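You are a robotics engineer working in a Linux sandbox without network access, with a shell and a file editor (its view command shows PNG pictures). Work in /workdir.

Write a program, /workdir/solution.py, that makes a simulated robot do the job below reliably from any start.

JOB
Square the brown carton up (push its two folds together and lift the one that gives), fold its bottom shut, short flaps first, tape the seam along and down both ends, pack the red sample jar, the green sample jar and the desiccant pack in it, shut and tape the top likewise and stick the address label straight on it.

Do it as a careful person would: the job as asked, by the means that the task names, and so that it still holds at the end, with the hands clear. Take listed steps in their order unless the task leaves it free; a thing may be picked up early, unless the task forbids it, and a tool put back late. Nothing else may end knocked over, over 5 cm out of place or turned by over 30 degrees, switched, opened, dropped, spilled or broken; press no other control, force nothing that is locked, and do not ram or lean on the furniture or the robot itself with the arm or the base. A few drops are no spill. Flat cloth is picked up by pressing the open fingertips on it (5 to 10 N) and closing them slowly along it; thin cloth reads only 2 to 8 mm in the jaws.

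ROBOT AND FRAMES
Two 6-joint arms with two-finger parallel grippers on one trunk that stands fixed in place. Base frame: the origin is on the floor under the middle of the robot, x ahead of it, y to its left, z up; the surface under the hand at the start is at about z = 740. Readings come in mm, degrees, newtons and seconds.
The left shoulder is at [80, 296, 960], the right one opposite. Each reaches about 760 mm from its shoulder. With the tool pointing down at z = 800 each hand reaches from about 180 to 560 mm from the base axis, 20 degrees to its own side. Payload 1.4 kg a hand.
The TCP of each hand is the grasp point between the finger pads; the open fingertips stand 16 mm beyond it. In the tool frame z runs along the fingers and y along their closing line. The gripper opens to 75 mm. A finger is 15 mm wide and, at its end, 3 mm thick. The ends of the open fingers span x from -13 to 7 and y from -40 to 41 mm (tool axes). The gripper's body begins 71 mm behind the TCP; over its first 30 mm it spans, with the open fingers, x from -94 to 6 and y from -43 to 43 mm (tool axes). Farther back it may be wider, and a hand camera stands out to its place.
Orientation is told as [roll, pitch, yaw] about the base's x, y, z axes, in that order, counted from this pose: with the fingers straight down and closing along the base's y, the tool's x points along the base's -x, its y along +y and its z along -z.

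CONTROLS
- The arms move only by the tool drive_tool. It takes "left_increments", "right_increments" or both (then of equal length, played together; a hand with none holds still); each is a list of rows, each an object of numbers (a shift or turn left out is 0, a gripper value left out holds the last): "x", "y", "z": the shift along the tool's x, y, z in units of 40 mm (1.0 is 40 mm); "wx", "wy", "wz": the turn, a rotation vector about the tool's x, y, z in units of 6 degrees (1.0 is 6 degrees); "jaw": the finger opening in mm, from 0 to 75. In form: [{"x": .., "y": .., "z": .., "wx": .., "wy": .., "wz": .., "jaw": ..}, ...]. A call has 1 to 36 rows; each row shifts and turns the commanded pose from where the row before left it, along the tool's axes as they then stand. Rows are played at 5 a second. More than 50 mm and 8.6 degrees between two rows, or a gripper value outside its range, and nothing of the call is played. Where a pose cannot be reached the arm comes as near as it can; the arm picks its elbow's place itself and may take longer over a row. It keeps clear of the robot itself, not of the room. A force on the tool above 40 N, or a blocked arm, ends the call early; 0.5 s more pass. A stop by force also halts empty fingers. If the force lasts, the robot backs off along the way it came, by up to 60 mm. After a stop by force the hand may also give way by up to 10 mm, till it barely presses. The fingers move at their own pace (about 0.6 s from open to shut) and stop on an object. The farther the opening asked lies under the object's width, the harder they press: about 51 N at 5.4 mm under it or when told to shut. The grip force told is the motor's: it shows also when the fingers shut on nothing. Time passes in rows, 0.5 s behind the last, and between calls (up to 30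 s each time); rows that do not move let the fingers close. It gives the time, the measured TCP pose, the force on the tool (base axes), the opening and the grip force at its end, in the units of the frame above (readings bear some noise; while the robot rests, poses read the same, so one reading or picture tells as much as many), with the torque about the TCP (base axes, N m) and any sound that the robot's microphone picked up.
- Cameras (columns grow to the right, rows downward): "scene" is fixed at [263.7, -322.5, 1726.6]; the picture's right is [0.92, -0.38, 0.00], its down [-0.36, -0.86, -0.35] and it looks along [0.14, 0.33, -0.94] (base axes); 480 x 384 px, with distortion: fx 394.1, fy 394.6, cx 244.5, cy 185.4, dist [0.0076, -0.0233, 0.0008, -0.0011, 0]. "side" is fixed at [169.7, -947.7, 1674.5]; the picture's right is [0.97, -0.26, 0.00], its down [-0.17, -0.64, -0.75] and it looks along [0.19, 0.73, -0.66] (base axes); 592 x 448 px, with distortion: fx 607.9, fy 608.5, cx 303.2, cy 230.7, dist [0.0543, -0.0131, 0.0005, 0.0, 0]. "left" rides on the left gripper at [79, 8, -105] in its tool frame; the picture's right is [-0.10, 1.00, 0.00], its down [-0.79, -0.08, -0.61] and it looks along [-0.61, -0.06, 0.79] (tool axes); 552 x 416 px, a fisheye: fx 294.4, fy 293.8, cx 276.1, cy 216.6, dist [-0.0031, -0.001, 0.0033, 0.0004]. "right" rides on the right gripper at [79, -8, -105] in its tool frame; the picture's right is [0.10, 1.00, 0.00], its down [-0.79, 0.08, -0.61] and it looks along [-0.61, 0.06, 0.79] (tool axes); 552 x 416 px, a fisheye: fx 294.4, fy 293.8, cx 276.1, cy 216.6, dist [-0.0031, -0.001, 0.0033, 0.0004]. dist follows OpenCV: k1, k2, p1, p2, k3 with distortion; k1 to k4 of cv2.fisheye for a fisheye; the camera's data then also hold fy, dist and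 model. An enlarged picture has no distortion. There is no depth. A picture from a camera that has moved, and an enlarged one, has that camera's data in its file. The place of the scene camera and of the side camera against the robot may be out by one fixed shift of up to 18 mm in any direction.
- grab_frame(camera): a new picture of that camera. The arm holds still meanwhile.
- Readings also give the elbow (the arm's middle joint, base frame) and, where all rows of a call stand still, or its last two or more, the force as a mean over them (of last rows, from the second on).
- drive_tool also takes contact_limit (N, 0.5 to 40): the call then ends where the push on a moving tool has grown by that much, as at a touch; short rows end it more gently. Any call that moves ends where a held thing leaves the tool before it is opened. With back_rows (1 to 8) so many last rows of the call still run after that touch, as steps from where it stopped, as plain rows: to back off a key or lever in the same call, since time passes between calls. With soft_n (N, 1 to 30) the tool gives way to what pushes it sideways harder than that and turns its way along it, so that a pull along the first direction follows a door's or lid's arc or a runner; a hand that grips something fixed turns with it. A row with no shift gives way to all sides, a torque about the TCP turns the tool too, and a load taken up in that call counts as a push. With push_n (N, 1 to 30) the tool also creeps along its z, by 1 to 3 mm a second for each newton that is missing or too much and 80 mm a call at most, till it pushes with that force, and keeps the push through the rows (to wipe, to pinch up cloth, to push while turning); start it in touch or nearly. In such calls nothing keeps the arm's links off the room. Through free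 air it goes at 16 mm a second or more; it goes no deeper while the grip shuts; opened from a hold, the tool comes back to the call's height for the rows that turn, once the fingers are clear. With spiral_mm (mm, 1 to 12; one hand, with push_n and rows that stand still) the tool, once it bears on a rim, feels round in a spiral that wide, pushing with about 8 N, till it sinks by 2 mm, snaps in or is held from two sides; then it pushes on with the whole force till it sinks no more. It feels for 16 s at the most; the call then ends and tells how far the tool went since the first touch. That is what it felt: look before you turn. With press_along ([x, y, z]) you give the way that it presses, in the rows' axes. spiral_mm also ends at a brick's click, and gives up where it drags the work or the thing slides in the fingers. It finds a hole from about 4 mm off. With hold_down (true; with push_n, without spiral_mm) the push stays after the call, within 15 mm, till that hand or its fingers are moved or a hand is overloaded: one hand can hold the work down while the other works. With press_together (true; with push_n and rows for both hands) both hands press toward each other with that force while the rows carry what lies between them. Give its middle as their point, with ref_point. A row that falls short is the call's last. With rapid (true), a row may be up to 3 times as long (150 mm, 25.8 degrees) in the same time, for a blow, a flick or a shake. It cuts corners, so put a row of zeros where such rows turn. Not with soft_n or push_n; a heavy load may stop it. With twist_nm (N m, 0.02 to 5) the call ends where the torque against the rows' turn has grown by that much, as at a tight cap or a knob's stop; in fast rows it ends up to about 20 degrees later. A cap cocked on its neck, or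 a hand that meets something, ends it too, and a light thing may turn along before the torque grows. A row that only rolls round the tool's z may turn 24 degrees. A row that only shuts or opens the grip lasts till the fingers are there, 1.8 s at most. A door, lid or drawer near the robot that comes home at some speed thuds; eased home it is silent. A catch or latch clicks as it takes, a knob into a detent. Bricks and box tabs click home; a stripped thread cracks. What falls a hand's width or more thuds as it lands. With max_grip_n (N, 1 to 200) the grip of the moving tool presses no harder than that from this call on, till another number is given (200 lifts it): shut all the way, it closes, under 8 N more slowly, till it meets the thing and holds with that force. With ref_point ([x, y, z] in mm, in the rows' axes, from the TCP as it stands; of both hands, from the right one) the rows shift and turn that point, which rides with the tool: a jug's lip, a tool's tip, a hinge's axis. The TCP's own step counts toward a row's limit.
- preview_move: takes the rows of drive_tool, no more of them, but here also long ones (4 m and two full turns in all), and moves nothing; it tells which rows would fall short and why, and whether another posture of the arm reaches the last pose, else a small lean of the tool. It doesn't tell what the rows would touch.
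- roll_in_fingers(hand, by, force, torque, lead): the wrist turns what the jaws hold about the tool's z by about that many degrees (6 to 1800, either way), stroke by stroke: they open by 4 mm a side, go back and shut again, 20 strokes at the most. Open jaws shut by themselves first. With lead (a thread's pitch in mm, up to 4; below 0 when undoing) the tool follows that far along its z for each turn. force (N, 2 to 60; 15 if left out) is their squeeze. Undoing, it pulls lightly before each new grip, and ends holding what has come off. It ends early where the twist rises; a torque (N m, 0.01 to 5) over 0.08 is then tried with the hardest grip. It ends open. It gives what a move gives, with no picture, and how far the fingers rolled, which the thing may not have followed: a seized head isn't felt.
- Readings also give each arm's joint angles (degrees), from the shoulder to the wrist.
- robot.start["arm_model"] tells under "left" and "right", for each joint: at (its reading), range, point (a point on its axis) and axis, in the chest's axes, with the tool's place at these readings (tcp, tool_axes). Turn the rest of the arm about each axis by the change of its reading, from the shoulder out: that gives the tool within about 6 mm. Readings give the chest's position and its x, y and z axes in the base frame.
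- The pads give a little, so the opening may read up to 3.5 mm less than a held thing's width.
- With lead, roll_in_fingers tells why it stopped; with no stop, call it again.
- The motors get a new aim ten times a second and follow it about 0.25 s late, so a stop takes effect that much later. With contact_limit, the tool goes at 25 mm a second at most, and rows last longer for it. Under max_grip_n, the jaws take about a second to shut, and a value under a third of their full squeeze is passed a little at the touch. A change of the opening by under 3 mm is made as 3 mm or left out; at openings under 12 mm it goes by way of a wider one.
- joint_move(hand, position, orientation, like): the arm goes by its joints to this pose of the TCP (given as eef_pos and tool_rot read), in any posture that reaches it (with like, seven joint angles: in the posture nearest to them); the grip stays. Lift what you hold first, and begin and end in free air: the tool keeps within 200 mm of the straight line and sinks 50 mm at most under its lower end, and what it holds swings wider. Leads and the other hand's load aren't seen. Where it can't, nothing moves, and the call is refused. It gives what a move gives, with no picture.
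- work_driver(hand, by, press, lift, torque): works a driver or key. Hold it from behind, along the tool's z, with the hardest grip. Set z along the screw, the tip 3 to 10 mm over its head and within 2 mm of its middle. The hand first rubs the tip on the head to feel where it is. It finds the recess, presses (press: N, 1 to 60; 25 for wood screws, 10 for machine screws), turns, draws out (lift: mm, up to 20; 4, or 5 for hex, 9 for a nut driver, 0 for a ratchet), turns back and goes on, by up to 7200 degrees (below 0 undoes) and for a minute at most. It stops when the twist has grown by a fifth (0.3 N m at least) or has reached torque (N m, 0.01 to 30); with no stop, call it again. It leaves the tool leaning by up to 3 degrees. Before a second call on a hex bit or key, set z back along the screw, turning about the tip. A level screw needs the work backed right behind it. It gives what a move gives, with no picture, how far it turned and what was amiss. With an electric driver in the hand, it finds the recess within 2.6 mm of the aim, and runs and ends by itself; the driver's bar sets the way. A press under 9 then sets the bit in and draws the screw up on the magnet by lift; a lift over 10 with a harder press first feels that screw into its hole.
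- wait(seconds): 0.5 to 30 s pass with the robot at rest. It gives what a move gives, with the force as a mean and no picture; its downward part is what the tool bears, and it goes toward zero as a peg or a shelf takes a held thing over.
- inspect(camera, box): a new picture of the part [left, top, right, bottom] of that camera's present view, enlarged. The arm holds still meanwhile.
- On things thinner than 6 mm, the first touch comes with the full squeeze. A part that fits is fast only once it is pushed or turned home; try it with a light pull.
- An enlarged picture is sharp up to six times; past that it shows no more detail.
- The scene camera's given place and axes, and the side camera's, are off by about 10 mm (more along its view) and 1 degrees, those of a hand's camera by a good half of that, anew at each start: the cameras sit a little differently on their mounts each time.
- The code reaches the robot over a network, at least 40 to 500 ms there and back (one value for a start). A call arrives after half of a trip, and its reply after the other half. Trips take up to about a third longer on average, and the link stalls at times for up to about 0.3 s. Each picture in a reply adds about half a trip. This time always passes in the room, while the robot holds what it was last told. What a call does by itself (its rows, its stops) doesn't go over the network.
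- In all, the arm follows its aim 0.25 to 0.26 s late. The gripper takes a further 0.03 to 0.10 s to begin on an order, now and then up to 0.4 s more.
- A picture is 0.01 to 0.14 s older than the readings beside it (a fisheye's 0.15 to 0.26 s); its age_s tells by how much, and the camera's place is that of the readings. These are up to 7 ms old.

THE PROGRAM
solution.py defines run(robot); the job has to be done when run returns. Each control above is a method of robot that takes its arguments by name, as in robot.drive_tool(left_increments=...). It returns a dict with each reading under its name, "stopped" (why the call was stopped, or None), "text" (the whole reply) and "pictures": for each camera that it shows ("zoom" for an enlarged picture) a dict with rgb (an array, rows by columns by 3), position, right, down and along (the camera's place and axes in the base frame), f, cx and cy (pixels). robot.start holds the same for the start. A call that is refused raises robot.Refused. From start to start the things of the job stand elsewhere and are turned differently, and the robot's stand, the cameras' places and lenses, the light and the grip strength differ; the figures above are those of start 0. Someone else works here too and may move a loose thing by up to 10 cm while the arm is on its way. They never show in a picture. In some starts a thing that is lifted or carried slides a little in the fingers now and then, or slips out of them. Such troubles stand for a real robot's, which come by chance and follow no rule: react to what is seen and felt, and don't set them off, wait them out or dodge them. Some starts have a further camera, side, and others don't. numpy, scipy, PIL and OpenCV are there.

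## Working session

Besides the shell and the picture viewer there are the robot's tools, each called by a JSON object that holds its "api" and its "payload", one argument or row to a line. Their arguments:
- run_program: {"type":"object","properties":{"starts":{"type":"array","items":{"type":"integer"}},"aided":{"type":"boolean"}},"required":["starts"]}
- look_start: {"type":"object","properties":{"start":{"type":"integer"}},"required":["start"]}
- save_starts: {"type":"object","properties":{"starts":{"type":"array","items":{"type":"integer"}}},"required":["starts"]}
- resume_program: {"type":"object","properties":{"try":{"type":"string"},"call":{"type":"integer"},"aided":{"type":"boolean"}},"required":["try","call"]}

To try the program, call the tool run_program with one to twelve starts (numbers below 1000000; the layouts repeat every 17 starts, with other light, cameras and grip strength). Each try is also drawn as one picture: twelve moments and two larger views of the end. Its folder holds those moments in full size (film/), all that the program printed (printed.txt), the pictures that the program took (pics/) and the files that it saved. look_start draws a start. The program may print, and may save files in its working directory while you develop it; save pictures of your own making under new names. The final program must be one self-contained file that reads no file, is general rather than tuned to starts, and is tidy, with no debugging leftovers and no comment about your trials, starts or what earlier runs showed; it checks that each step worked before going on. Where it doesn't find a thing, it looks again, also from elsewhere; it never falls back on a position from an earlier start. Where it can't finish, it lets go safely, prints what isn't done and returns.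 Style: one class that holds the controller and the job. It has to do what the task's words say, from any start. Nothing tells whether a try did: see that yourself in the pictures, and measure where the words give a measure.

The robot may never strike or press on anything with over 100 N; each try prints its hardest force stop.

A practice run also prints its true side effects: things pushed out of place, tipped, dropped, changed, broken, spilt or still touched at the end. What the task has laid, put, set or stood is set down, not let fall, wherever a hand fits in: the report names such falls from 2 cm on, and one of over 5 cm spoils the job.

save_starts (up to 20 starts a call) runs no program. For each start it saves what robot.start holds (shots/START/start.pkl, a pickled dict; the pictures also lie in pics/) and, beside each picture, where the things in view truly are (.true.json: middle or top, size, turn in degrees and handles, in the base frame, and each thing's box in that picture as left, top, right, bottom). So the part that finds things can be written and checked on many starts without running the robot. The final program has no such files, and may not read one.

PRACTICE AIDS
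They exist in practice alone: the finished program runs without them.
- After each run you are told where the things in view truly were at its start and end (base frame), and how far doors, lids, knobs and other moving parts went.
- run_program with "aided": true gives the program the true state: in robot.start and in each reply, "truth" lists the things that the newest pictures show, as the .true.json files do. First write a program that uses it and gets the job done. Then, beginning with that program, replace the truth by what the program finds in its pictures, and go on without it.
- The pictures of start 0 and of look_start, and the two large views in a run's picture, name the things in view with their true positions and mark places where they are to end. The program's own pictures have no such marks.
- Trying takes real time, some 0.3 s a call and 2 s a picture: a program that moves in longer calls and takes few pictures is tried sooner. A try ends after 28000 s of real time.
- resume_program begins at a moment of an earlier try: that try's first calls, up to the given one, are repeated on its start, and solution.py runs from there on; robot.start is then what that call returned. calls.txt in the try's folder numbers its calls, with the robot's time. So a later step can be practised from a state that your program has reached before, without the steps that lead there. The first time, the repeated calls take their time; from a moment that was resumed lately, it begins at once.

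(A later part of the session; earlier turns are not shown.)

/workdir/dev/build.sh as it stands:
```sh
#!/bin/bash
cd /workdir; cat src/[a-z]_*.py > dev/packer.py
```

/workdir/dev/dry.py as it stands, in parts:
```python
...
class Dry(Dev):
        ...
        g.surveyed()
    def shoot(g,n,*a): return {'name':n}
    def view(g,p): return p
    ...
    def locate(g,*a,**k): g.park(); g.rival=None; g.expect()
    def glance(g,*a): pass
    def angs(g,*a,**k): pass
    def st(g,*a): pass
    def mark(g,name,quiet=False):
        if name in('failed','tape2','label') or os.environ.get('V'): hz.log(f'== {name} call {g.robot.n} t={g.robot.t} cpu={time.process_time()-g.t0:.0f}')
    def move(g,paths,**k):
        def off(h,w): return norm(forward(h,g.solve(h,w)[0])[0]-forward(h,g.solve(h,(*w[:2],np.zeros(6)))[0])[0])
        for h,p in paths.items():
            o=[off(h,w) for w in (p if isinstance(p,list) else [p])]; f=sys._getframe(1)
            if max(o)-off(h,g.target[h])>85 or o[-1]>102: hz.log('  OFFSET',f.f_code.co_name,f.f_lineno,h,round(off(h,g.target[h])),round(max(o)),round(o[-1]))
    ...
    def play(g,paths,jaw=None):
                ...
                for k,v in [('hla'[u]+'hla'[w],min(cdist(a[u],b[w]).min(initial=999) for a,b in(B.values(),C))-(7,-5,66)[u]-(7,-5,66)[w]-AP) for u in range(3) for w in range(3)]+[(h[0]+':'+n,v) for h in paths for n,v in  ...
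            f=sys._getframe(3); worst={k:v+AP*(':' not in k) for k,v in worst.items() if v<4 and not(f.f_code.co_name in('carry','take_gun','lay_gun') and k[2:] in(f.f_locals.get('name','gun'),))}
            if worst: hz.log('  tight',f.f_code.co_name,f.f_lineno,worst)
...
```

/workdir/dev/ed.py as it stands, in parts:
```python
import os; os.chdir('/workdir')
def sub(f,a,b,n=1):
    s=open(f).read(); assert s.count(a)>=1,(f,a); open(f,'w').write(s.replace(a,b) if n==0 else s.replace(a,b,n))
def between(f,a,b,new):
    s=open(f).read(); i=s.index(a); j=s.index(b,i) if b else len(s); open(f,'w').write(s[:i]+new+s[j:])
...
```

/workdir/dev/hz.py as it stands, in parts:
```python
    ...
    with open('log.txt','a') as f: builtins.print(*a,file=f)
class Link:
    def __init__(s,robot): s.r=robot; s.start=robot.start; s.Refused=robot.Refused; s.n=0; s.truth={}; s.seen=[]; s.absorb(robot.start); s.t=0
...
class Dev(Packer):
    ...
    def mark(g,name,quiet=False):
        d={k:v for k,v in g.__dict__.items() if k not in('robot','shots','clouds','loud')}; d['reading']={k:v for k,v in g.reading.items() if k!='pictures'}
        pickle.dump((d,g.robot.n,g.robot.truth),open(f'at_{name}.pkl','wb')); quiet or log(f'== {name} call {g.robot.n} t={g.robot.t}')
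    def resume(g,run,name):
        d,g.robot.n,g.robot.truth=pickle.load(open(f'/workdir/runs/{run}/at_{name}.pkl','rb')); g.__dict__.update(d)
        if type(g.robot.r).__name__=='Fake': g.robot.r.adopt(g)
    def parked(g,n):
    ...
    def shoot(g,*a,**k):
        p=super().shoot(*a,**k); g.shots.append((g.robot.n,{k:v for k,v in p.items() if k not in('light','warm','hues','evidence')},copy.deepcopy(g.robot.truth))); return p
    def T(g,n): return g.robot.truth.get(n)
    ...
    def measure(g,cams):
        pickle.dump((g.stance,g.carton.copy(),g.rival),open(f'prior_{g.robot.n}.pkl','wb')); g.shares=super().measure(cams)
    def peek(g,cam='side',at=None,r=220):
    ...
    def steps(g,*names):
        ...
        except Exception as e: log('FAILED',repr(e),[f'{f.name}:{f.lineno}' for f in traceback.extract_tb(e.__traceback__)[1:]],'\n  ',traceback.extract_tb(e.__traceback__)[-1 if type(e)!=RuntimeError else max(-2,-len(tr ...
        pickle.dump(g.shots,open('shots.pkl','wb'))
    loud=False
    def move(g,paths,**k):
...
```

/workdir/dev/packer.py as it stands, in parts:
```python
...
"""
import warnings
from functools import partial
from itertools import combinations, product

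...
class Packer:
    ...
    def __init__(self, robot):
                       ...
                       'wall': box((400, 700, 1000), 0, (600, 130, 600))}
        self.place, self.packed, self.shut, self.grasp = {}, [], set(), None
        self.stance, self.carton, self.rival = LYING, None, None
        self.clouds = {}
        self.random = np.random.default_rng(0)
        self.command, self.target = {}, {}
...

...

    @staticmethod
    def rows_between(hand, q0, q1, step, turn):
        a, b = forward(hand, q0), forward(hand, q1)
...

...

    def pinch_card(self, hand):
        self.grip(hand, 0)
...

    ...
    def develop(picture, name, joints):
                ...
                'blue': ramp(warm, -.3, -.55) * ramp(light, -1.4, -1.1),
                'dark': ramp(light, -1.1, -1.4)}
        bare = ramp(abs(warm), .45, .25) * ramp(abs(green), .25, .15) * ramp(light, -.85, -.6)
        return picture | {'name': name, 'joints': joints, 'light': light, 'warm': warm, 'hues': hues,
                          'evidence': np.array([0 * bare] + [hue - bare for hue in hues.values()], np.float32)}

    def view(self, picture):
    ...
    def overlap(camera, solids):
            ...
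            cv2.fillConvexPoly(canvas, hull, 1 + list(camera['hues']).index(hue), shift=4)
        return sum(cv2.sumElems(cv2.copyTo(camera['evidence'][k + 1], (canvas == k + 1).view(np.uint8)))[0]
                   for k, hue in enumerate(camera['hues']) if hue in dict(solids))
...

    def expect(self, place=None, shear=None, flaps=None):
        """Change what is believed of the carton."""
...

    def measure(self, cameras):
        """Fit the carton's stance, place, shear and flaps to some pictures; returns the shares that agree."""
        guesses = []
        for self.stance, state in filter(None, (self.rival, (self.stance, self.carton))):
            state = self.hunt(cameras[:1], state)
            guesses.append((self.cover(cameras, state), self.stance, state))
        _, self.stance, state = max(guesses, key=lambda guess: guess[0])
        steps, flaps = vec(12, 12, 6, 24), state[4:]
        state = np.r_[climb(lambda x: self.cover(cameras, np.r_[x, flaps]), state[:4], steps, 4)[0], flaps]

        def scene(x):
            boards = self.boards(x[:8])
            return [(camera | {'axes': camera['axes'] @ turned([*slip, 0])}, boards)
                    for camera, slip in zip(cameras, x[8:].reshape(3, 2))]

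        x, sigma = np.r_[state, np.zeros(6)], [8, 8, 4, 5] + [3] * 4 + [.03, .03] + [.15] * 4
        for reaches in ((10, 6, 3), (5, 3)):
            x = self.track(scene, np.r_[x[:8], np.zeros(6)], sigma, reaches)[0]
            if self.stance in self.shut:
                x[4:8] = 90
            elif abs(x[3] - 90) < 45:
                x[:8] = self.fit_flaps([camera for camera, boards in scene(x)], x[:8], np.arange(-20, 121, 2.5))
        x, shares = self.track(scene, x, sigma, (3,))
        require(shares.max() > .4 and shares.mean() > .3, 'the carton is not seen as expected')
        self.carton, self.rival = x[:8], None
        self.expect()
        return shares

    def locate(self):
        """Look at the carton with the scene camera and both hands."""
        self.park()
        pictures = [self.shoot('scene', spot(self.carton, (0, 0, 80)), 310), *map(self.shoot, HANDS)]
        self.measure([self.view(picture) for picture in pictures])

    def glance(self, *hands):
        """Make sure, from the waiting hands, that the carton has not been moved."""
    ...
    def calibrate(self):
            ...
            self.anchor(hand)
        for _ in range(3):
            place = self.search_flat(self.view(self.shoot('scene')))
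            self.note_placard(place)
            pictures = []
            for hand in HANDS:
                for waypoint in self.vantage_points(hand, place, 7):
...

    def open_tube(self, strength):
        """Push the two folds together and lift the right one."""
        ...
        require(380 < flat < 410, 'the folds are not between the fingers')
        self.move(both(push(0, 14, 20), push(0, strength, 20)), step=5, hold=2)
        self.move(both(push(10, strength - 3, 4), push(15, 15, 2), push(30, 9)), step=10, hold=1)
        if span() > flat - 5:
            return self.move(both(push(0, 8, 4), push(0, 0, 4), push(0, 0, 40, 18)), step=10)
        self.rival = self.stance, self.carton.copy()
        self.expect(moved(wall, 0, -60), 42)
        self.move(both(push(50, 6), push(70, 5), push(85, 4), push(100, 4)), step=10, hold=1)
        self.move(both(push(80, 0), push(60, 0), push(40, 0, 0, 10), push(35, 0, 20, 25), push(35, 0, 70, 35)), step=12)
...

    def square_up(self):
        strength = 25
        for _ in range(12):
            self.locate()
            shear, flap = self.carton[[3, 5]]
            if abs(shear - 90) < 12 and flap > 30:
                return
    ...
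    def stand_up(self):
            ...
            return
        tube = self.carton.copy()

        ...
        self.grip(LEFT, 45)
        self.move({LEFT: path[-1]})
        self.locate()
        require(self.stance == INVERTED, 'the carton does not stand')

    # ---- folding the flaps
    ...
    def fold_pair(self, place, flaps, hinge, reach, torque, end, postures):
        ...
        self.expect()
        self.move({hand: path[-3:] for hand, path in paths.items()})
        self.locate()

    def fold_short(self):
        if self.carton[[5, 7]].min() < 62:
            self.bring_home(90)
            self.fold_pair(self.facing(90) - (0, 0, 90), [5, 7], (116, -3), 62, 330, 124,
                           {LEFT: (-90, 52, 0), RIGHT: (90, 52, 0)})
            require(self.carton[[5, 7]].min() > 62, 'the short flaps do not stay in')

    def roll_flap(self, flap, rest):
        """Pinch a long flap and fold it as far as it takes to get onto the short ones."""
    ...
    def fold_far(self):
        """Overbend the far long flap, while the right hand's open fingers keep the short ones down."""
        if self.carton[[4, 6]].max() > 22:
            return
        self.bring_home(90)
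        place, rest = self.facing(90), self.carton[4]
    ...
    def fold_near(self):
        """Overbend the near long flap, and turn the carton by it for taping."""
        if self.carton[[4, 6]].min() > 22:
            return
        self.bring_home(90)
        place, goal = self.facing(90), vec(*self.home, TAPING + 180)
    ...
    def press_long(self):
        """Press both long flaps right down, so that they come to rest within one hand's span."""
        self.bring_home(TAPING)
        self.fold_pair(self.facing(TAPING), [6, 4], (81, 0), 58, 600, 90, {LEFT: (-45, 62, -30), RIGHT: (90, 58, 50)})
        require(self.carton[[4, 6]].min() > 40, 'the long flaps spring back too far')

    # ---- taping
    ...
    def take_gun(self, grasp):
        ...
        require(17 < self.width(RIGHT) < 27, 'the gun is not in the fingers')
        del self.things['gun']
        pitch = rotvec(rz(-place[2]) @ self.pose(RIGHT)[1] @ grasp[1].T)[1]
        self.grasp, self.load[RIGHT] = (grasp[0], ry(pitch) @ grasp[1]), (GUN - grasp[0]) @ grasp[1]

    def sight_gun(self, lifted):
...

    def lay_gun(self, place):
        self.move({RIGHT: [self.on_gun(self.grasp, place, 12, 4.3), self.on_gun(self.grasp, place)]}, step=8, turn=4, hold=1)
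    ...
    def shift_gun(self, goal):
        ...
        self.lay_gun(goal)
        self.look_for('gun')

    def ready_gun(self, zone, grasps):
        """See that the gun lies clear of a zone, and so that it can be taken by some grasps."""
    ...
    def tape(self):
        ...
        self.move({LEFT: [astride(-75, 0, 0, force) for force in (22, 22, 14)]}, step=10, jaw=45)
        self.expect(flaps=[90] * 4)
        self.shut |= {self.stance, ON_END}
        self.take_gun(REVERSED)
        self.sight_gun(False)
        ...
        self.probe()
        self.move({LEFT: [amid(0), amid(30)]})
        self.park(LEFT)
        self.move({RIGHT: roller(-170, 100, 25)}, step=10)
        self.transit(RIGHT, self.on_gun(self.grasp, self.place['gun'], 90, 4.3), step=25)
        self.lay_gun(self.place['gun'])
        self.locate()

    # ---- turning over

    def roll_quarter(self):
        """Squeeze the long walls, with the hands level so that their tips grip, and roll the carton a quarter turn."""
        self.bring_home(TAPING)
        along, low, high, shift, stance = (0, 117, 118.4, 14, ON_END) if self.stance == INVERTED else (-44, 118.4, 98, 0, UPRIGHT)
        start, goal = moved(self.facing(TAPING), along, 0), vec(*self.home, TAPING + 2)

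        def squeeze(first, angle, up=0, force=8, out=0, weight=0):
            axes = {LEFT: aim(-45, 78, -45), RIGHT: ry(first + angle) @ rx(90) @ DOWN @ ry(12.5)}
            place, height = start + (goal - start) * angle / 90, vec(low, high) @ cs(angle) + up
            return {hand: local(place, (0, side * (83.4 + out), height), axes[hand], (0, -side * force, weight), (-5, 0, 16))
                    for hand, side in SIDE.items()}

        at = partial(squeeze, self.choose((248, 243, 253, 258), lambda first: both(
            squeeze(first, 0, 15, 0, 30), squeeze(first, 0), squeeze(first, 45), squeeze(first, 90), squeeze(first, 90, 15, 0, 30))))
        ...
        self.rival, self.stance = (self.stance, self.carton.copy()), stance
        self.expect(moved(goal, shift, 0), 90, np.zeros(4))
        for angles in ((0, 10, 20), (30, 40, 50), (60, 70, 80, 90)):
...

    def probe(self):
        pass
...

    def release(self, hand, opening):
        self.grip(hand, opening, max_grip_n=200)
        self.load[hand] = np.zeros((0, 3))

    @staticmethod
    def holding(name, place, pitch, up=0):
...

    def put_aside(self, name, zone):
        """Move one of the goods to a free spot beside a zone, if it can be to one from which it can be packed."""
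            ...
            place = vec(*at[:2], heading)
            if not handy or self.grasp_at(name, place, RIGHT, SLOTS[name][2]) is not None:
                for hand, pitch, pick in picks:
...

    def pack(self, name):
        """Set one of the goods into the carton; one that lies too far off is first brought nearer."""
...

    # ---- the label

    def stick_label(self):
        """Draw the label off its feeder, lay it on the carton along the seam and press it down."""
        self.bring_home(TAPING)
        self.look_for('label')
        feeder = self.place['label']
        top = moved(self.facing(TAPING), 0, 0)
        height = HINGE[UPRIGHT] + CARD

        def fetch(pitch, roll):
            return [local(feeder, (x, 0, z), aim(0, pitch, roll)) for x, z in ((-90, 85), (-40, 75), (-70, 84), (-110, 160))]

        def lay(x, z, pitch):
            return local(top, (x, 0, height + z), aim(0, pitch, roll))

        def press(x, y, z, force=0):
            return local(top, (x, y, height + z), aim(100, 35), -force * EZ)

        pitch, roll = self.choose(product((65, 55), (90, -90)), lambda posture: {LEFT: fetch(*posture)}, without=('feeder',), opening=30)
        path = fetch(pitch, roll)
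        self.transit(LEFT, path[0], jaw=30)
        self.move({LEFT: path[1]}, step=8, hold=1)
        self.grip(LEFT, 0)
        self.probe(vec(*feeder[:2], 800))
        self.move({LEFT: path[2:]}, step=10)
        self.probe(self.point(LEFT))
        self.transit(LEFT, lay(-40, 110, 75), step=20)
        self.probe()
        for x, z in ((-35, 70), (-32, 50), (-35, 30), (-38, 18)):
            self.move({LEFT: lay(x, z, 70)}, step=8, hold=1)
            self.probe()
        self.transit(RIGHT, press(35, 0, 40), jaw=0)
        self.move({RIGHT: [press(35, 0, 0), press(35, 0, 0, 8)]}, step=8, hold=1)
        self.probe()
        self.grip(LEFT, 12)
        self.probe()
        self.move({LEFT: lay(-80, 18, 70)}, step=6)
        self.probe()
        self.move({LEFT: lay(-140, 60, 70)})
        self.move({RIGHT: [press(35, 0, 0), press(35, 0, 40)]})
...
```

View /tmp/m.png

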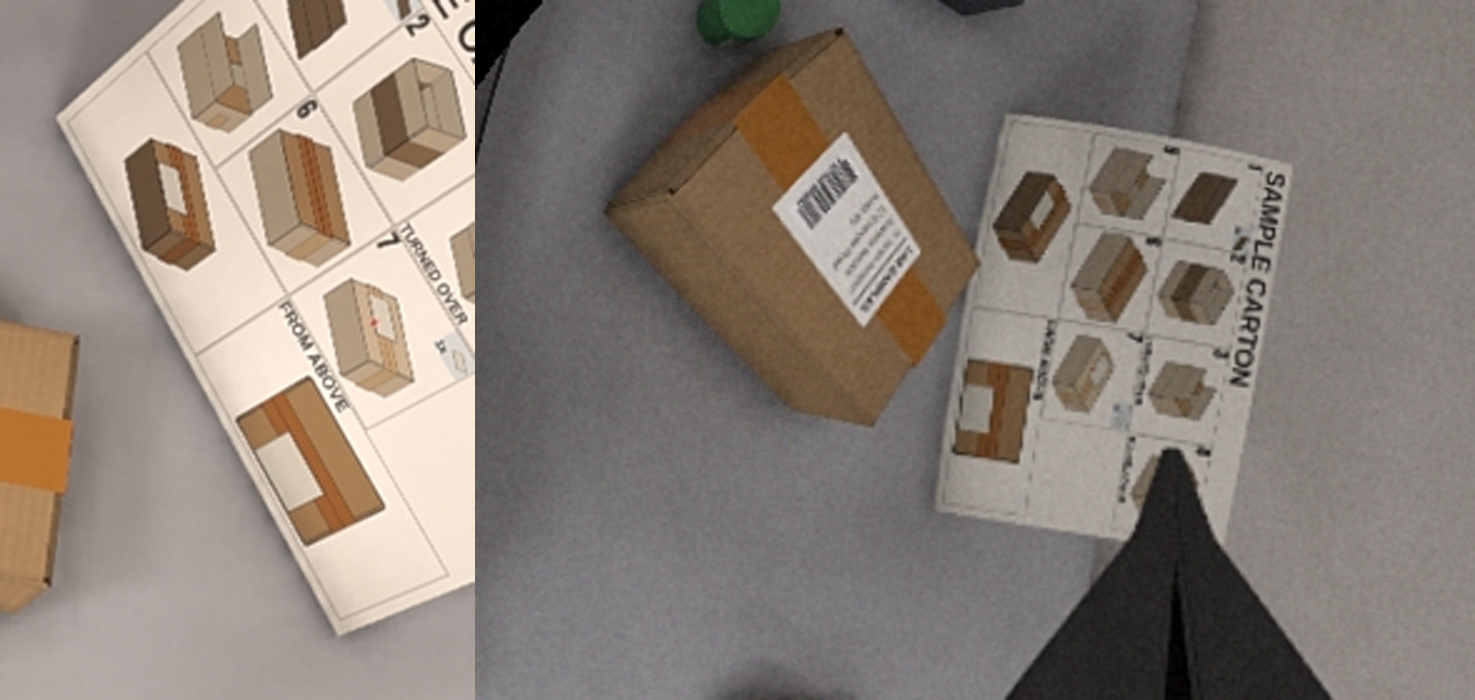

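```bash
cd /workdir; cat dev/lab.py; cat dev/fake.py; cat > /tmp/t1.py <<'E'
import sys; sys.path.insert(0,'/workdir/dev')
from hz import *
from fake import Fake
for run,name in (('087_start0','tape2'),('076_start0','tape')):
    g=Dev(Fake(pickle.load(open('/workdir/shots/0/start.pkl','rb')))); g.resume(run,name)
    print(g.place)
    S=pickle.load(open(f'/workdir/runs/{run}/shots.pkl','rb'))[-3:]
    place=g.facing(-35); top=HINGE[g.stance]+CARD
    for n,p,t in S:
        c=g.view(g.develop(p,p['name'],p['joints']))
        for tag,pts in (('top',[(x,0,top) for x in np.linspace(-108,108,12)]),('near',[(-118.4,0,top-z) for z in range(4,100,6)])):
            w=sample(c['warm'],project(c,spot(place,np.array(pts)[:,None]+np.outer((-45,-10,10,45),EY))))
            print(p['name'],tag,(w@(-.5,.5,.5,-.5)*100).round().astype(int),'card',round(float(np.median(w[:,0])),2))
E
python3 /tmp/t1.py
```

```text
import sys; sys.path.insert(0,'/workdir/dev')
from dry import *
import hz; hz.log=print
def mk(s=0):
    Dry.S=s; Dry.t0=0; g=Dry(Fake(pickle.load(open(f'/workdir/shots/{s}/start.pkl','rb')))); g.calibrate(); g.survey(); return g
def mg(g,h,W): return ' '.join(f'{g.solve(h,w)[1]:3.0f}' for w in W)
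def lim(g,h,w):
    q,m=g.solve(h,w); return f'{m:.0f}:{q.round().astype(int)}'
"kinematic stand-in for the robot: no pictures, things stay where the program believes them"
from packer import *
class Fake:
    class Refused(Exception): pass
    def __init__(s,start):
        s.start=dict(start); s.q={h:np.delete(vec(*start[h+'_joint angles']),2) for h in HANDS}; s.w={h:75. for h in HANDS}; s.t=0; s.path=[]
    def adopt(s,g): s.q=dict(g.command); s.w=dict(g.jaw)
    def reply(s):
        r={'stopped':None,'text':'','time_s':round(s.t)}
        for h in HANDS: r[h+'_joint angles']=np.insert(s.q[h],2,0).tolist(); r[h+'_grip_width']=s.w[h]; r[h+'_ft_force']=[0,0,0]
        return r
    def drive_tool(s,**a):
        n=0
        for h in HANDS:
            p,R=forward(h,s.q[h])[:2]
            for row in a.get(h+'_increments',[]):
                d=vec(*[row.get(k,0) for k in'xyz'])*40; w=vec(*[row.get('w'+k,0) for k in'xyz'])*6
                assert norm(d)<=50 and norm(w)<=8.6,('row too long',d,w)
                p=p+R@d; R=R@turned(w); s.w[h]=row.get('jaw',s.w[h]); n=len(a[h+'_increments'])
            s.q[h]=inverse(h,p,R)[0]
        s.t+=.2*n+.7; return s.reply()
    def joint_move(s,**a): return s.reply()
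    def grab_frame(s,**a): return s.reply()
    def wait(s,**a): return s.reply()
{'label': array([521. , 184. ,  -0.8]), 'red': array([ 516.2, -166. ,  -30.8]), 'green': array([ 467.2, -137. ,  -30.9]), 'pack': array([457.5, -68.6,  91.5]), 'gun': array([ 355. , -639.5,   21.6])}
scene top [72 71 74 73 74 73 73 72 70 71 69 70] card 0.54
scene near [11 16 20 26 33 42 45 45 40 29 16  5 -2 -3 -2 -2] card 0.29
left top [12 12 15 17 19 20 20 21 19 19 20 26] card 0.46
left near [35 66 67 67 64 65 65 64 62 60 55 59 56 59 77 78] card 0.46
right top [75 72 71 68 70 66 67 70 72 69 70 70] card 0.48
right near [55 48 33 28 22 17 17 16 14 14 14 10  6  7  6 10] card 0.43
{'label': array([521. , 184. ,  -0.8]), 'red': array([295., 235.,   0.]), 'green': array([419., 185.,   0.]), 'pack': array([425., 301.,   6.]), 'gun': array([ 354.5, -639.5,   23.1])}
scene top [74 73 73 74 73 73 71 70 70 69 70 70] card 0.53
scene near [38 43 49 60 72 78 76 67 52 37 26 16 10  8  6  3] card 0.48
left top [ 7  5  8  8 10 11 11 12 13 11 12 16] card 0.44
left near [50 96 97 92 92 93 94 92 92 89 27  1  1  1 -1 -1] card 0.47
right top [72 71 69 68 73 71 69 70 72 66 70 70] card 0.5
right near [52 48 44 45 25 23 21 21 22 23 25 22 15  7  1  1] card 0.46
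```

```bash
cd /workdir; cp -r src /tmp/src_088; cp -r src dev/src_088; python3 - <<'E'
import sys; sys.path.insert(0,'/workdir/dev')
from ed import *
sub(A,"import warnings\n","import warnings\nfrom collections import Counter\n")
sub(B,"""        self.place, self.packed, self.shut, self.grasp = {}, [], set(), None
        self.stance, self.carton, self.rival = LYING, None, None
""","""        self.place, self.held, self.grasp, self.gun_home = {}, None, None, None
        self.stance, self.carton, self.rival = LYING, None, None
        self.packed, self.taped, self.labelled, self.tries = [], set(), False, Counter()
""")
sub(B,"""    def pinch_card(self, hand):""","""    def release(self, hand, opening):
        self.grip(hand, opening, max_grip_n=200)
        self.load[hand], self.held = np.zeros((0, 3)), None

    def pinch_card(self, hand):""")
sub(F,"""    def release(self, hand, opening):
        self.grip(hand, opening, max_grip_n=200)
        self.load[hand] = np.zeros((0, 3))

""","")
# ---- seeing
sub(C,"""                'dark': ramp(light, -1.1, -1.4)}
        bare = ramp(abs(warm), .45, .25) * ramp(abs(green), .25, .15) * ramp(light, -.85, -.6)
        return picture | {'name': name, 'joints': joints, 'light': light, 'warm': warm, 'hues': hues,
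                          'evidence': np.array([0 * bare] + [hue - bare for hue in hues.values()], np.float32)}
""","""                'dark': ramp(light, -1.1, -1.4),
                'bare': ramp(abs(warm), .45, .25) * ramp(abs(green), .25, .15) * ramp(light, -.85, -.6)}
        return picture | {'name': name, 'joints': joints, 'light': light, 'warm': warm, 'hues': hues,
                          'evidence': np.array([hue - hues['bare'] for hue in hues.values()], np.float32)}
""")
sub(C,"camera['evidence'][k + 1]","camera['evidence'][k]")
sub(C,'''    def expect(self, place=None''','''    def shut(self):
        return (self.carton[4:] == 90).all()

    def expect(self, place=None''')
between(C,"    def measure(self, cameras):","    def glance(",'''    def measure(self, cameras):
        """Fit the carton's stance, place, shear and flaps to some pictures."""
        guesses = []
        for self.stance, state in filter(None, (self.rival, (self.stance, self.carton))):
            state = self.hunt(cameras[:1], state)
            guesses.append((self.cover(cameras, state), self.stance, state))
        _, self.stance, self.carton = max(guesses, key=lambda guess: guess[0])
        self.rival = next((guess[1:] for guess in guesses if guess[2] is not self.carton), None)
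        flaps = self.carton[4:]
        body = climb(lambda x: self.cover(cameras, np.r_[x, flaps]), self.carton[:4], (12, 12, 6, 24), 4)[0]

        def scene(x):
            boards = self.boards(x[:8])
            return [(camera | {'axes': camera['axes'] @ turned([*slip, 0])}, boards)
                    for camera, slip in zip(cameras, x[8:].reshape(3, 2))]

        x, sigma = np.r_[body, flaps], [8, 8, 4, 5] + [.01 if self.shut() else 3] * 4 + [.03, .03] + [.15] * 4
        for reaches in ((10, 6, 3), (5, 3)):
            x = self.track(scene, np.r_[x[:8], np.zeros(6)], sigma, reaches)[0]
            if abs(x[3] - 90) < 45 and not self.shut():
                x[:8] = self.fit_flaps([camera for camera, boards in scene(x)], x[:8], np.arange(-20, 121, 2.5))
        x, shares = self.track(scene, x, sigma, (3,))
        require(shares.max() > .4 and shares.mean() > .3, 'the carton is not seen as expected')
        self.expect(x[:3], x[3], flaps if self.shut() else x[4:8])
        self.rival = None

    def locate(self):
        """Look at the carton with the scene camera and both hands."""
        self.park()
        pictures = [self.shoot('scene', spot(self.carton, (0, 0, 80)), 310), *map(self.shoot, HANDS)]
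        self.cameras = [self.view(picture) for picture in pictures]
        self.measure(self.cameras)

''')
sub(B,"        self.clouds = {}\n","        self.cameras, self.clouds = [], {}\n")
# ---- erecting
between(D,"    def square_up(self):","        tube = self.carton.copy()",'''    def open_flat(self):
        """Open the flat carton, or first slide it to where that can be done."""
        flat = self.choose_flat()
        if norm(flat - self.carton[:3]) > 0:
            places = self.plan_slide(flat)
            self.make_room(*places)
            self.drag(places[1])
        else:
            self.make_room(flat, flat)
            self.open_tube(min(23 + 2 * self.tries[LYING, 'open_flat'], 29) if self.tries['pushed'] else 25)

    def stand_up(self):
        """Take the tube by its upper flap and stand it on end, bottom up."""
''')
sub(D,"self.open_tube(min(23 + 2 * self.tries[LYING, 'open_flat'], 29) if self.tries['pushed'] else 25)","self.open_tube(min(25 + 2 * self.tries['pushes'], 29))")
sub(D,"""        self.move(both(push(0, 14, 20), push(0, strength""","""        self.tries['pushes'] += 1
        self.move(both(push(0, 14, 20), push(0, strength""")
sub(D,"""        self.move({LEFT: path[-1]})
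        self.locate()
        require(self.stance == INVERTED, 'the carton does not stand')
""","""        self.move({LEFT: path[-1]})
""")
# ---- flaps
sub(E,"            if self.stance in self.shut:","            if self.shut():")
sub(E,"""        self.move({hand: path[-3:] for hand, path in paths.items()})
        self.locate()
""","""        self.move({hand: path[-3:] for hand, path in paths.items()})
""")
between(E,"    def fold_short(self):","    def roll_flap(",'''    def fold_short(self):
        self.bring_home(90)
        self.fold_pair(self.facing(90) - (0, 0, 90), [5, 7], (116, -3), 62, 330, 124,
                       {LEFT: (-90, 52, 0), RIGHT: (90, 52, 0)})

''')
sub(E,"""        if self.carton[[4, 6]].max() > 22:
            return
""","")
sub(E,"""        self.locate()
        require(self.carton[4] > 22, 'the far flap does not stay in')
""","")
sub(E,"""        if self.carton[[4, 6]].min() > 22:
            return
""","")
sub(E,"""        self.locate()
        require(self.carton[[4, 6]].min() > 22, 'the long flaps do not stay in')
""","")
sub(E,"""        require(self.carton[[4, 6]].min() > 40, 'the long flaps spring back too far')
""","")
# ---- gun and tape
sub(E,"""        del self.things['gun']
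        pitch =""","""        del self.things['gun']
        self.held = RIGHT, 'gun', partial(self.lay_gun, place)
        self.gun_home = place if self.gun_home is None else self.gun_home
        pitch =""")
between(E,"    def lay_gun(self, place):","    def ready_gun(",'''    def lay_gun(self, place, over=90):
        self.transit(RIGHT, self.on_gun(self.grasp, place, over, 4.3), step=25)
        self.move({RIGHT: [self.on_gun(self.grasp, place, 12, 4.3), self.on_gun(self.grasp, place)]}, step=8, turn=4, hold=1)
        self.release(RIGHT, 62)
        self.note('gun', place)
        self.move({RIGHT: self.on_gun(self.grasp, place, 85)})

    def shift_gun(self, goal):
        self.take_gun(FORWARD)
        self.move({RIGHT: self.on_gun(self.grasp, self.place['gun'], 20, 4.3)}, step=10)
        self.lay_gun(goal, 20)
        self.look_for('gun')

    def gun_astray(self):
        return self.gun_home is not None and norm((self.place['gun'] - self.gun_home) * (1, 1, 2)) > 25

    def return_gun(self):
        self.look_for('gun')
        self.shift_gun(self.gun_home)

''')
sub(E,"""        self.look_for('gun')
        self.ready_gun(self.make_room(), (FORWARD, REVERSED))
""","""        self.bring_home(TAPING)
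        self.look_for('gun')
        self.ready_gun(self.make_room(), (FORWARD, REVERSED))
""")
sub(E,"""        self.expect(flaps=[90] * 4)
        self.shut |= {self.stance, ON_END}
""","""        self.rival = self.stance, self.carton.copy()
        self.expect(flaps=[90] * 4)
""")
sub(E,"""        self.transit(RIGHT, self.on_gun(self.grasp, self.place['gun'], 90, 4.3), step=25)
        self.lay_gun(self.place['gun'])
        self.locate()
""",'''        self.lay_gun(self.place['gun'])

    def inspect_tape(self):
        """See whether the tape runs along the whole seam and far enough down both ends."""
        place, top = self.facing(TAPING), HINGE[self.stance] + CARD

        def taped(camera, points):
            lines = spot(place, np.array(points)[:, None] + np.outer((-45, -10, 10, 45), EY))
            return (sample(camera['warm'], project(camera, lines)) @ (-1, 1, 1, -1) > .5).all()

        eyes = [local(place, (118 + out, -aside, top + up), aim(180 - np.degrees(np.arctan2(aside, out)), pitch), at=LENS)
                for out, aside, up, pitch in ((160, 130, 70, 48), (130, 150, 90, 44), (100, 170, 90, 44), (90, 130, 130, 30))]
        self.transit(RIGHT, self.choose(eyes, lambda eye: {RIGHT: [eye]}, without=()))
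        far, near = ([(x, 0, top - z) for z in (14, 23, 32, 41)] for x in (118.4, -118.4))
        if (taped(self.view(self.shoot(RIGHT)), far) and taped(self.cameras[1], near)
                and taped(self.cameras[0], [(x, 0, top) for x in np.linspace(-108, 108, 19)])):
            self.taped.add(self.stance)
''')
sub(E,"self.expect(moved(goal, shift, 0), 90, np.zeros(4))","self.expect(moved(goal, shift, 0), 90, [90 * (stance == ON_END)] * 4)")
between(E,"""        self.locate()

    def turn_over(self):""","    def probe(self)","\n")
sub(E,"def probe(self):","def probe(self, at=None):")
# ---- goods
between(F,"    @staticmethod\n    def holding(","    def put_aside(",'''    def inside(self, place):
        """Whether a place lies in the open carton."""
        return self.stance == UPRIGHT and (abs(vec(*(place - self.carton[:3])[:2], 0) @ rz(self.carton[2])) < (115, 80, 1)).all()

    def holding(self, name, place, pitch, share=0):
        """A hand on one of the goods, or some share of the way up into the free; the place's heading is the hand's."""
        up = 2 * CARD + 188 * share if self.inside(place) else 70 * share
        return local(place, up * EZ + ((-17, 0, 19) if name == 'pack' else (0, 0, 30)), aim(0, pitch), at=(-4, 0, 2))

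    def grasp_at(self, name, place, hand, pitch, least=2):
        """The place with the heading from which a hand best gets at one of the goods there, or None."""
        headings = (place[2], wrap(place[2] + 180)) if name == 'pack' else (0, -30, 30, -60, 60, -90, 90, 45, 120)
        return self.best([vec(*place[:2], heading) for heading in headings],
                         lambda option: {hand: [self.holding(name, option, pitch, share) for share in (0, .5, 1)]},
                         least=least, without=(name,), opening=68)

    def carry(self, name, hand, pitch, pick, drop):
        self.park(OTHER[hand])
        self.transit(hand, self.holding(name, pick, pitch, 1), jaw=70)
        self.confirm(name, hand)
        self.move({hand: self.holding(name, pick, pitch)}, step=10, hold=1)
        self.grip(hand, 0, max_grip_n=30)
        self.held = hand, name, partial(self.set_down, name, hand, pitch, pick)
        position, axes = self.target[hand][:2]
        self.load[hand] = (corners(self.things.pop(name))[0] - position) @ axes
        require(36 < self.width(hand) < 56, f'the {name} is not in the fingers')
        self.move({hand: self.holding(name, pick, pitch, 1)})
        self.set_down(name, hand, pitch, drop)

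    def set_down(self, name, hand, pitch, place):
        self.transit(hand, self.holding(name, place, pitch, 1), step=25)
        self.move({hand: [self.holding(name, place, pitch, share) for share in (.2, 0)]}, step=10, hold=1)
        require(self.width(hand) > 30, f'the {name} has slipped')
        self.release(hand, min(self.width(hand) + 14, 75))
        self.note(name, place)
        self.move({hand: self.holding(name, place, pitch, 1)})

''')
sub(F,"self.grasp_at(name, place, RIGHT, SLOTS[name][2]) is not None","self.grasp_at(name, place, RIGHT, SLOTS[name][2], 6) is not None")
between(F,"    def pack(self, name):",None,'''    def pack(self):
        """Set the next of the goods into the carton, or first bring it nearer if it lies too far off."""
        name = GOODS[len(self.packed)]
        heading, ahead, pitch = SLOTS[name]
        self.bring_home(heading)
        self.look_for(name)
        pick = self.grasp_at(name, self.place[name], RIGHT, pitch)
        if pick is not None:
            self.carry(name, RIGHT, pitch, pick, moved(self.facing(heading), ahead, 0))
        elif not self.inside(self.place[name]):
            return self.put_aside(name, self.make_room())
        self.packed.append(name)
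        del self.things[name]
''')
open(G,'w').write('''
    # ---- the label

    def see_label(self, origin, axes):
        """The label's place in a plane over the carton, or None."""
        camera = self.view(self.shoot('scene', origin, 200))
        camera |= {'position': (camera['position'] - origin) @ axes, 'axes': axes.T @ camera['axes']}
        parts = [('bare', 2, 0, 0, 57, 38), ('bare', -1, 0, 0, 69, 50)]
        place, score = self.match(camera, (0, 0), (95, 70), 0, parts, range(-24, 25, 4), 1)
        return place if score > .5 else None

    def take_label(self):
        """Pinch the end that stands out from the feeder and draw the label off."""
        self.look_for('label')
        feeder = self.place['label']

        def path(posture):
            return {LEFT: [local(feeder, (x, 0, z), aim(0, *posture)) for x, z in ((-90, 85), (-40, 75), (-70, 84), (-110, 160))]}

        path = path(self.choose(product((65, 55), (90, -90)), path, without=('feeder',), opening=30))[LEFT]
        self.transit(LEFT, path[0], jaw=30)
        self.move({LEFT: path[1]}, step=8, hold=1)
        self.grip(LEFT, 0)
        self.move({LEFT: path[2:]}, step=10)
        sheet = np.array(list(product((-17, 40, 97), (-38, 38), [0]))) @ (rz(feeder[2]) @ ry(40)).T
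        self.load[LEFT], self.held = TIP + sheet @ path[-1][1], (LEFT, 'label', None)

    def stick_label(self):
        """Lay the label on a long flap, along the seam, and pin it there while the left hand lets go."""
        if not self.held:
            self.bring_home(TAPING)
            self.take_label()
        place, top = moved(self.facing(TAPING), 0, -38), HINGE[UPRIGHT] + CARD
        roll = -90 * np.sign(self.load[LEFT][-1, 1])

        def lay(x, z):
            return local(place, (x, 0, top + z), aim(0, 70, roll))

        def pin(z, force=0):
            return local(place, (32, 0, top + z), aim(100, 35), -force * EZ)

        self.transit(LEFT, lay(-40, 110), step=20)
        self.move({LEFT: lay(-35, 75)}, step=8, hold=3)
        axes = rz(place[2]) @ ry(37)
        seen = self.see_label(self.point(LEFT) + axes @ (40, 0, 0), axes)
        if seen is None:
            self.release(LEFT, 0)
        require(seen is not None, 'the label is not in the fingers')
        place = moved(place, 0, -seen[1], -seen[2])
        self.move({LEFT: [lay(-35, 70), lay(-32, 50), lay(-35, 30), lay(-38, 18)]}, step=6)
        self.probe()
        self.transit(RIGHT, pin(40), jaw=0)
        self.move({RIGHT: [pin(0), pin(0, 8)]}, step=8, hold=1)
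        self.release(LEFT, 12)
        self.labelled = 'laid'
        self.move({LEFT: [lay(-80, 18), lay(-140, 60)]}, step=8)
        self.move({RIGHT: [pin(0), pin(40)]})

    def smooth_label(self):
        """Make sure that the label lies straight, and stroke it down."""
        place, top = moved(self.facing(TAPING), 0, -38), HINGE[UPRIGHT] + CARD
        seen = self.see_label(spot(place, top * EZ), rz(place[2]))
        require(seen is not None and abs(seen[2]) < 8, 'the label does not lie straight on the carton')
        place = moved(place, *seen)

        def stroke(x, z, force=0):
            return local(place, (x, 0, top + z), aim(0, 25), -force * EZ)

        for opening in (12, 38, 62):
            self.transit(LEFT, stroke(48, 25), jaw=opening)
            self.move({LEFT: [stroke(48, 0), stroke(48, 0, 7), stroke(-50, 0, 7), stroke(-50, 0), stroke(-50, 25)]}, step=8)
            self.probe()
        self.labelled = 'stuck'
''')
open('src/h_job.py','w').write('''
    # ---- the job

    def next_step(self):
        """The step that the state of the job calls for, or None when all is done."""
        if self.carton is None:
            return self.calibrate
        if 'anything' in self.things:
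            return self.survey
        shear, long, short = self.carton[3], self.carton[[4, 6]], self.carton[[5, 7]]
        if self.stance == LYING:
            return self.open_flat if shear < 10 else self.stand_up if abs(shear - 90) < 12 and short[0] > 30 else self.lock_tube
        if self.taped and self.stance != UPRIGHT:
            return self.roll_quarter
        if self.stance == UPRIGHT and len(self.packed) < len(GOODS):
            return self.pack
        if self.stance not in self.taped:
            if self.shut() and self.tries[self.stance, 'inspect_tape'] < self.tries[self.stance, 'strokes']:
                return self.inspect_tape
            if long.min() < 22:
                return self.fold_near if long.max() > 22 else self.fold_far if short.min() > 62 else self.fold_short
            return self.tape if long.min() > 42 and self.tries[self.stance, 'press_long'] else self.press_long
        if self.labelled != 'stuck':
            return self.smooth_label if self.labelled else self.stick_label
        return self.return_gun if self.gun_astray() else None

    def withdraw(self, hand):
        """Draw a hand back the way that leaves it the most room, and then up."""
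        position, axes = self.target[hand][:2]
        ways = [-axes[:, 2], EZ, EZ - axes[:, 2], EZ / 2 - EX, EZ / 2 + EY * SIDE[hand]]
        paths = [[(position + direction / norm(direction) * length + up * EZ, axes, np.zeros(6))
                  for length, up in ((35, 0), (70, 0), (70, rise))] for rise in (90, 30) for direction in ways]
        path = self.best(paths, lambda path: {hand: path}, good=4, least=-30, without=())
        if path and min(self.solve(hand, waypoint)[1] for waypoint in path) > 1:
            self.move({hand: path}, step=10)

    def recover(self):
        """Stop pushing, let go of the carton, put back what is held and take the hands aside."""
        count = 3 + int(max(self.rows_between(hand, self.command[hand], self.joints(hand), 10, 3) for hand in HANDS))
        self.play({hand: list(np.linspace(self.command[hand], self.joints(hand), count)[1:]) for hand in HANDS})
        self.resync_targets()
        holder, name, put_back = self.held or (None, None, None)
        if put_back and self.width(holder) < 12:
            at = self.point(holder, np.zeros(3))
            self.note(name, vec(*at[:2], self.place[name][2]) if at[2] > TABLE + 110 else self.place[name])
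            self.release(holder, 60)
            put_back = None
        for hand in HANDS:
            if norm(self.command[hand] - PARKED[hand]) > 8:
                if hand != holder and self.jaw[hand] == 0 and self.width(hand) > 1.5:
                    self.grip(hand, 40)
                self.withdraw(hand)
        if put_back:
            self.park(OTHER[holder])
            put_back()
        self.park()
        for hand in HANDS:
            self.anchor(hand)

    def work(self):
        """Take step after step, and after each look at what it has made of the carton."""
        troubles, troubled = 0, False
        while troubles < 15:
            try:
                if troubled:
                    self.recover()
                if self.carton is not None and 'anything' not in self.things:
                    self.locate()
                step, troubled = self.next_step(), False
                if step is None:
                    return print('The carton is packed, taped and labelled.')
                self.tries[self.stance, step.__name__] += 1
                if self.tries[self.stance, step.__name__] > 10:
                    break
                step()
            except (RuntimeError, self.robot.Refused) as trouble:
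                print('Trouble:', trouble)
                troubles, troubled = troubles + 1, True
        self.give_up()

    def give_up(self):
        """Let go where things stand, and tell what is not done."""
        for action in (self.recover, *(partial(self.release, hand, 75) for hand in HANDS)):
            with suppress(RuntimeError, self.robot.Refused):
                action()
        done = {'squaring the carton up': self.stance != LYING, 'taping the bottom': INVERTED in self.taped,
                'packing the goods': len(self.packed) == len(GOODS), 'taping the top': UPRIGHT in self.taped,
                'sticking the label on': self.labelled == 'stuck', 'putting the tape gun back': not self.gun_astray()}
        print('Not done:', ', '.join(part for part in done if not done[part]))
''')
sub(A,"from functools","from contextlib import suppress\nfrom functools")
sub(E,"""        self.move({LEFT: [amid(0), amid(30)]})
""","""        self.tries[self.stance, 'strokes'] += 1
        self.move({LEFT: [amid(0), amid(30)]})
""")
E
bash dev/build.sh; python3 -c "import sys; sys.path.insert(0,'dev'); import packer"
```

```text
(no output)
```

```bash
cd /workdir; df -h . | tail -1; du -sh runs | tail -1; cat dev/remeasure.py; python3 - <<'E'
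import sys; sys.path.insert(0,'/workdir/dev')
from ed import *
H='src/h_job.py'
sub(B,"self.packed, self.taped, self.labelled, self.tries = [], set(), False, Counter()","self.strength, self.packed, self.stroked, self.taped, self.labelled = 25, [], False, set(), None\n        self.tries = Counter()")
sub(D,"self.open_tube(min(25 + 2 * self.tries['pushes'], 29))","self.open_tube()")
sub(D,"        self.tries['pushes'] += 1\n","")
sub(D,"def open_tube(self, strength):","def open_tube(self):")
sub(D,"push(0, strength, 20)","push(0, self.strength, 20)")
sub(D,"push(10, strength - 3, 4)","push(10, self.strength - 3, 4)")
sub(D,"""        if span() > flat - 5:
""","""        if span() > flat - 5:
            self.strength = min(self.strength + 2, 29)
""")
sub(E,"        self.tries[self.stance, 'strokes'] += 1\n","        self.stroked = True\n")
sub(E,"""            self.taped.add(self.stance)
""","""            self.taped.add(self.stance)
        self.stroked = False
""")
sub(H,"if self.shut() and self.tries[self.stance, 'inspect_tape'] < self.tries[self.stance, 'strokes']:","if self.stroked and self.shut():")
sub(G,"""        self.load[LEFT], self.held = TIP + sheet @ path[-1][1], (LEFT, 'label', None)
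""","""        self.load[LEFT], self.held = TIP + sheet @ path[-1][1], (LEFT, 'label', partial(self.return_label, path))

    def return_label(self, path):
        self.transit(LEFT, shifted(path[-1], 30 * EZ), step=20)
        self.move({LEFT: [shifted(path[1], 85 * EZ), path[1]]}, step=8)
        self.release(LEFT, 20)
        self.move({LEFT: path[0]})
""")
between(H,"    def recover(self):","    def work(self):",'''    def recover(self, keep=('label',)):
        """Stop pushing, let go of the carton, put back what is held and take the hands aside."""
        count = 3 + int(max(self.rows_between(hand, self.command[hand], self.joints(hand), 10, 3) for hand in HANDS))
        self.play({hand: list(np.linspace(self.command[hand], self.joints(hand), count)[1:]) for hand in HANDS})
        self.resync_targets()
        holder, name, put_back = self.held or (None, None, None)
        if name in ('gun', *GOODS) and self.width(holder) < 12:
            at = self.point(holder, np.zeros(3))
            self.note(name, self.place[name] if name == 'gun' else vec(*at[:2], self.place[name][2]))
            self.release(holder, 60)
        for hand in HANDS:
            if norm(self.command[hand] - PARKED[hand]) > 8:
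                if hand != holder and self.jaw[hand] == 0 and self.width(hand) > 1.5:
                    self.grip(hand, 40)
                self.withdraw(hand)
        if self.held and name not in keep:
            self.park(OTHER[holder])
            put_back()
        self.park()
        for hand in HANDS:
            self.anchor(hand)

''')
between(H,"        for action in (self.recover","        done =",'''        for _ in range(3):
            with suppress(RuntimeError, self.robot.Refused):
                self.recover(keep=())
                break
''')
h='dev/hz.py'
sub(h,"if k not in('robot','shots','clouds','loud')}; d['reading']","if k not in('robot','shots','clouds','loud','cameras','until','most')}; d['held']=d['held'] and (*d['held'][:2],None); d['reading']")
sub(h,"g.__dict__.update(d)\n","g.__dict__.update(d); old=g.__dict__.pop('shut',None)\n        if old is not None:\n            g.taped={INVERTED}|({UPRIGHT} if name=='tape2' else set()); g.tries[UPRIGHT,'press_long']=1; g.gun_home=vec(347,-570,10)\n            if name=='tape2': g.expect(flaps=[90]*4)\n")
sub(h,"g.shots.append((g.robot.n,{k:v for k,v in p.items() if k not in('light','warm','hues','evidence')},copy.deepcopy(g.robot.truth))); return p","pickle.dump((g.robot.n,{k:v for k,v in p.items() if k not in('light','warm','hues','evidence','rgb')}|{'png':cv2.imencode('.png',p['rgb'])[1]},copy.deepcopy(g.robot.truth)),open(f'shot_{g.robot.n}.pkl','wb')); return p")
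sub(h,"        pickle.dump(g.shots,open('shots.pkl','wb'))\n","""    until=None; most=99; troubles=0
    def next_step(g):
        s=super().next_step(); n=s.__name__ if s else 'done'; log(f'#{g.robot.n} t={g.robot.t:.0f} -> {n}')
        if g.until and g.until(g,n): raise Halt
        return s
    def go(g):
        import packer
        def pr(*a):
            e=sys.exc_info()[1]
            if e is None: return log(*a)
            log(f'#{g.robot.n} TROUBLE',str(e)[:140],' '.join(f'{f.name}:{f.lineno}' for f in traceback.extract_tb(e.__traceback__)[1:] if 'hz.py' not in f.filename)); g.troubles+=1; g.mark(f'trouble{g.robot.n}',True); g.snap()
            if g.troubles>g.most: raise Halt
        packer.print=pr
        try: g.work()
        except Halt: log('halted')
        except Exception as e: log('CRASH',repr(e),[f'{f.name}:{f.lineno}' for f in traceback.extract_tb(e.__traceback__)[1:]])
        g.mark('end')
    def snap(g):
        if type(g.robot.r).__name__=='Fake': return
        g.peek('side',spot(g.carton,(0,0,100)) if g.carton is not None else None,330); g.angs('snap',False)
        for h in HANDS: g.st(h)
    def see_label(g,*a):
        p=super().see_label(*a); log('   label seen',p); return p
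    def inspect_tape(g):
        super().inspect_tape(); log('   taped',g.stance in g.taped)
""")
sub(h,"class Link:","class Halt(BaseException): pass\ndef shot(run,n):\n    n,p,t=pickle.load(open(f'/workdir/runs/{run}/shot_{n}.pkl','rb')); p['rgb']=cv2.imdecode(p.pop('png'),1); return Packer.develop(p,p['name'],p['joints'])\nclass Link:")
sub(h,"g.shares=super().measure(cams)","super().measure(cams)")
d='dev/dry.py'
sub(d,"    def glance(g,*a): pass","""    def glance(g,*a): pass
    def see_label(g,*a): return np.zeros(3)
    def next_step(g):
        s=Packer.next_step(g)
        if os.environ.get('V'): hz.log('->',s and s.__name__)
        return s
    def inspect_tape(g):
        g.cameras=[{'warm':0}]*3; a,b=packer.sample,packer.project; packer.project=lambda c,p:p; packer.sample=lambda im,p:np.tile([0,1,1,0],(len(p),1))
        Packer.inspect_tape(g); packer.sample,packer.project=a,b""")
sub(d,"return {'name':n}","return {'name':n,'warm':0}")
sub(d,"if name in('failed','tape2','label')","if name in('failed','end')")
sub(d,"f.f_code.co_name in('carry','take_gun','lay_gun') and k[2:] in(f.f_locals.get('name','gun'),))","f.f_code.co_name in('carry','set_down','take_gun','lay_gun','take_label') and k[2:] in(f.f_locals.get('name','gun' if 'gun' in f.f_code.co_name else 'feeder'),))")
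E
cat > dev/stub.sh <<'E'
#!/bin/bash
# stub.sh RUN MARK ['python statements before go']
cat > /workdir/solution.py <<X
import sys; sys.path.insert(0,'/workdir/dev')
from hz import *
def run(robot):
    g=Dev(robot)
    $( [ "$1" != - ] && echo "g.resume('$1','$2')" )
    $3
    g.go()
X
cd /workdir; bash dev/build.sh
E
echo "H='src/h_job.py'" >> dev/ed.py; bash dev/stub.sh - - "g.most=1"; V=1 timeout 500 python3 dev/dry.py 0 2>&1 | tr '\n' ' ' | cut -c1-2500
```

```text
/dev/vda        252G  2.8G   79G   4% /
1.3G	runs
"remeasure.py RUN:CALL[:flaps] ... : run measure() again on the saved pictures"
from look import *
ims=[]
for a in sys.argv[1:]:
    run,n,*f=a.split(':'); n=int(n); g=state(run,n); cams=shots(g,run,n-2,n); p=f'/workdir/runs/{run}/prior_{n}.pkl'
    if os.path.exists(p): g.stance,g.carton,g.rival=pickle.load(open(p,'rb'))
    if f: g.carton[4:]=eval(f[0])
    prior=g.carton.copy(); t0=time.process_time()
    try: sh=g.measure(cams)
    except RuntimeError as e: sh=e
    print(a,prior.round().astype(int),'->',g.stance[:3],g.carton.round().astype(int),np.round(sh*100) if not isinstance(sh,Exception) else sh,f'{time.process_time()-t0:.1f}s |',*[''.join(w[0] for w in k.split())+'='+str(round(t['now'])) for k,t in sorted(g.truth.items()) if 'now' in t and abs(t['now'])>3.5 and k not in('back wall','left wall')])
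    ims+=[crop(c,draw(c,g.boards(g.carton)),spot(g.carton,(0,0,110))) for c in cams]
mont(ims[-6:],'/tmp/m.png',3,1)
-- start 0 -> calibrate -> survey -> open_flat  gun [ 347. -519.   10.] [ 360. -599.   25.]  drag [ 412. -150.    0.] [ 430. -185.    0.] -> open_flat   tight open_tube 1138 {'r:gun': 3}   OFFSET open_tube 1142 left 48 111 111   OFFSET open_tube 1142 right 65 133 133   tight open_tube 1142 {'r:gun': 3} -> lock_tube -> stand_up -> fold_short -> fold_far   tight roll_flap 1294 {'hh': 6}   tight roll_flap 1296 {'hh': -3}   tight fold_far 1315 {'hh': -1} -> fold_near -> press_long   OFFSET fold_pair 1282 left 0 91 91   tight fold_pair 1282 {'hh': 0} -> tape   OFFSET tape 1444 left 0 92 92   OFFSET tape 1466 left 0 87 87   tight tape 1468 {'hl': 12}   tight tape 1472 {'hl': 4}   tight tape 1474 {'hl': 7}   tight tape 1477 {'hl': 13} -> inspect_tape #120 TROUBLE no posture fits inspect_tape:34 inspect_tape:1492 choose:535 require:51 == trouble120 call 120 t=372 cpu=10 -> inspect_tape #123 TROUBLE no posture fits inspect_tape:34 inspect_tape:1492 choose:535 require:51 == trouble123 call 123 t=373 cpu=10 halted == end call 123 t=373 cpu=10 
```

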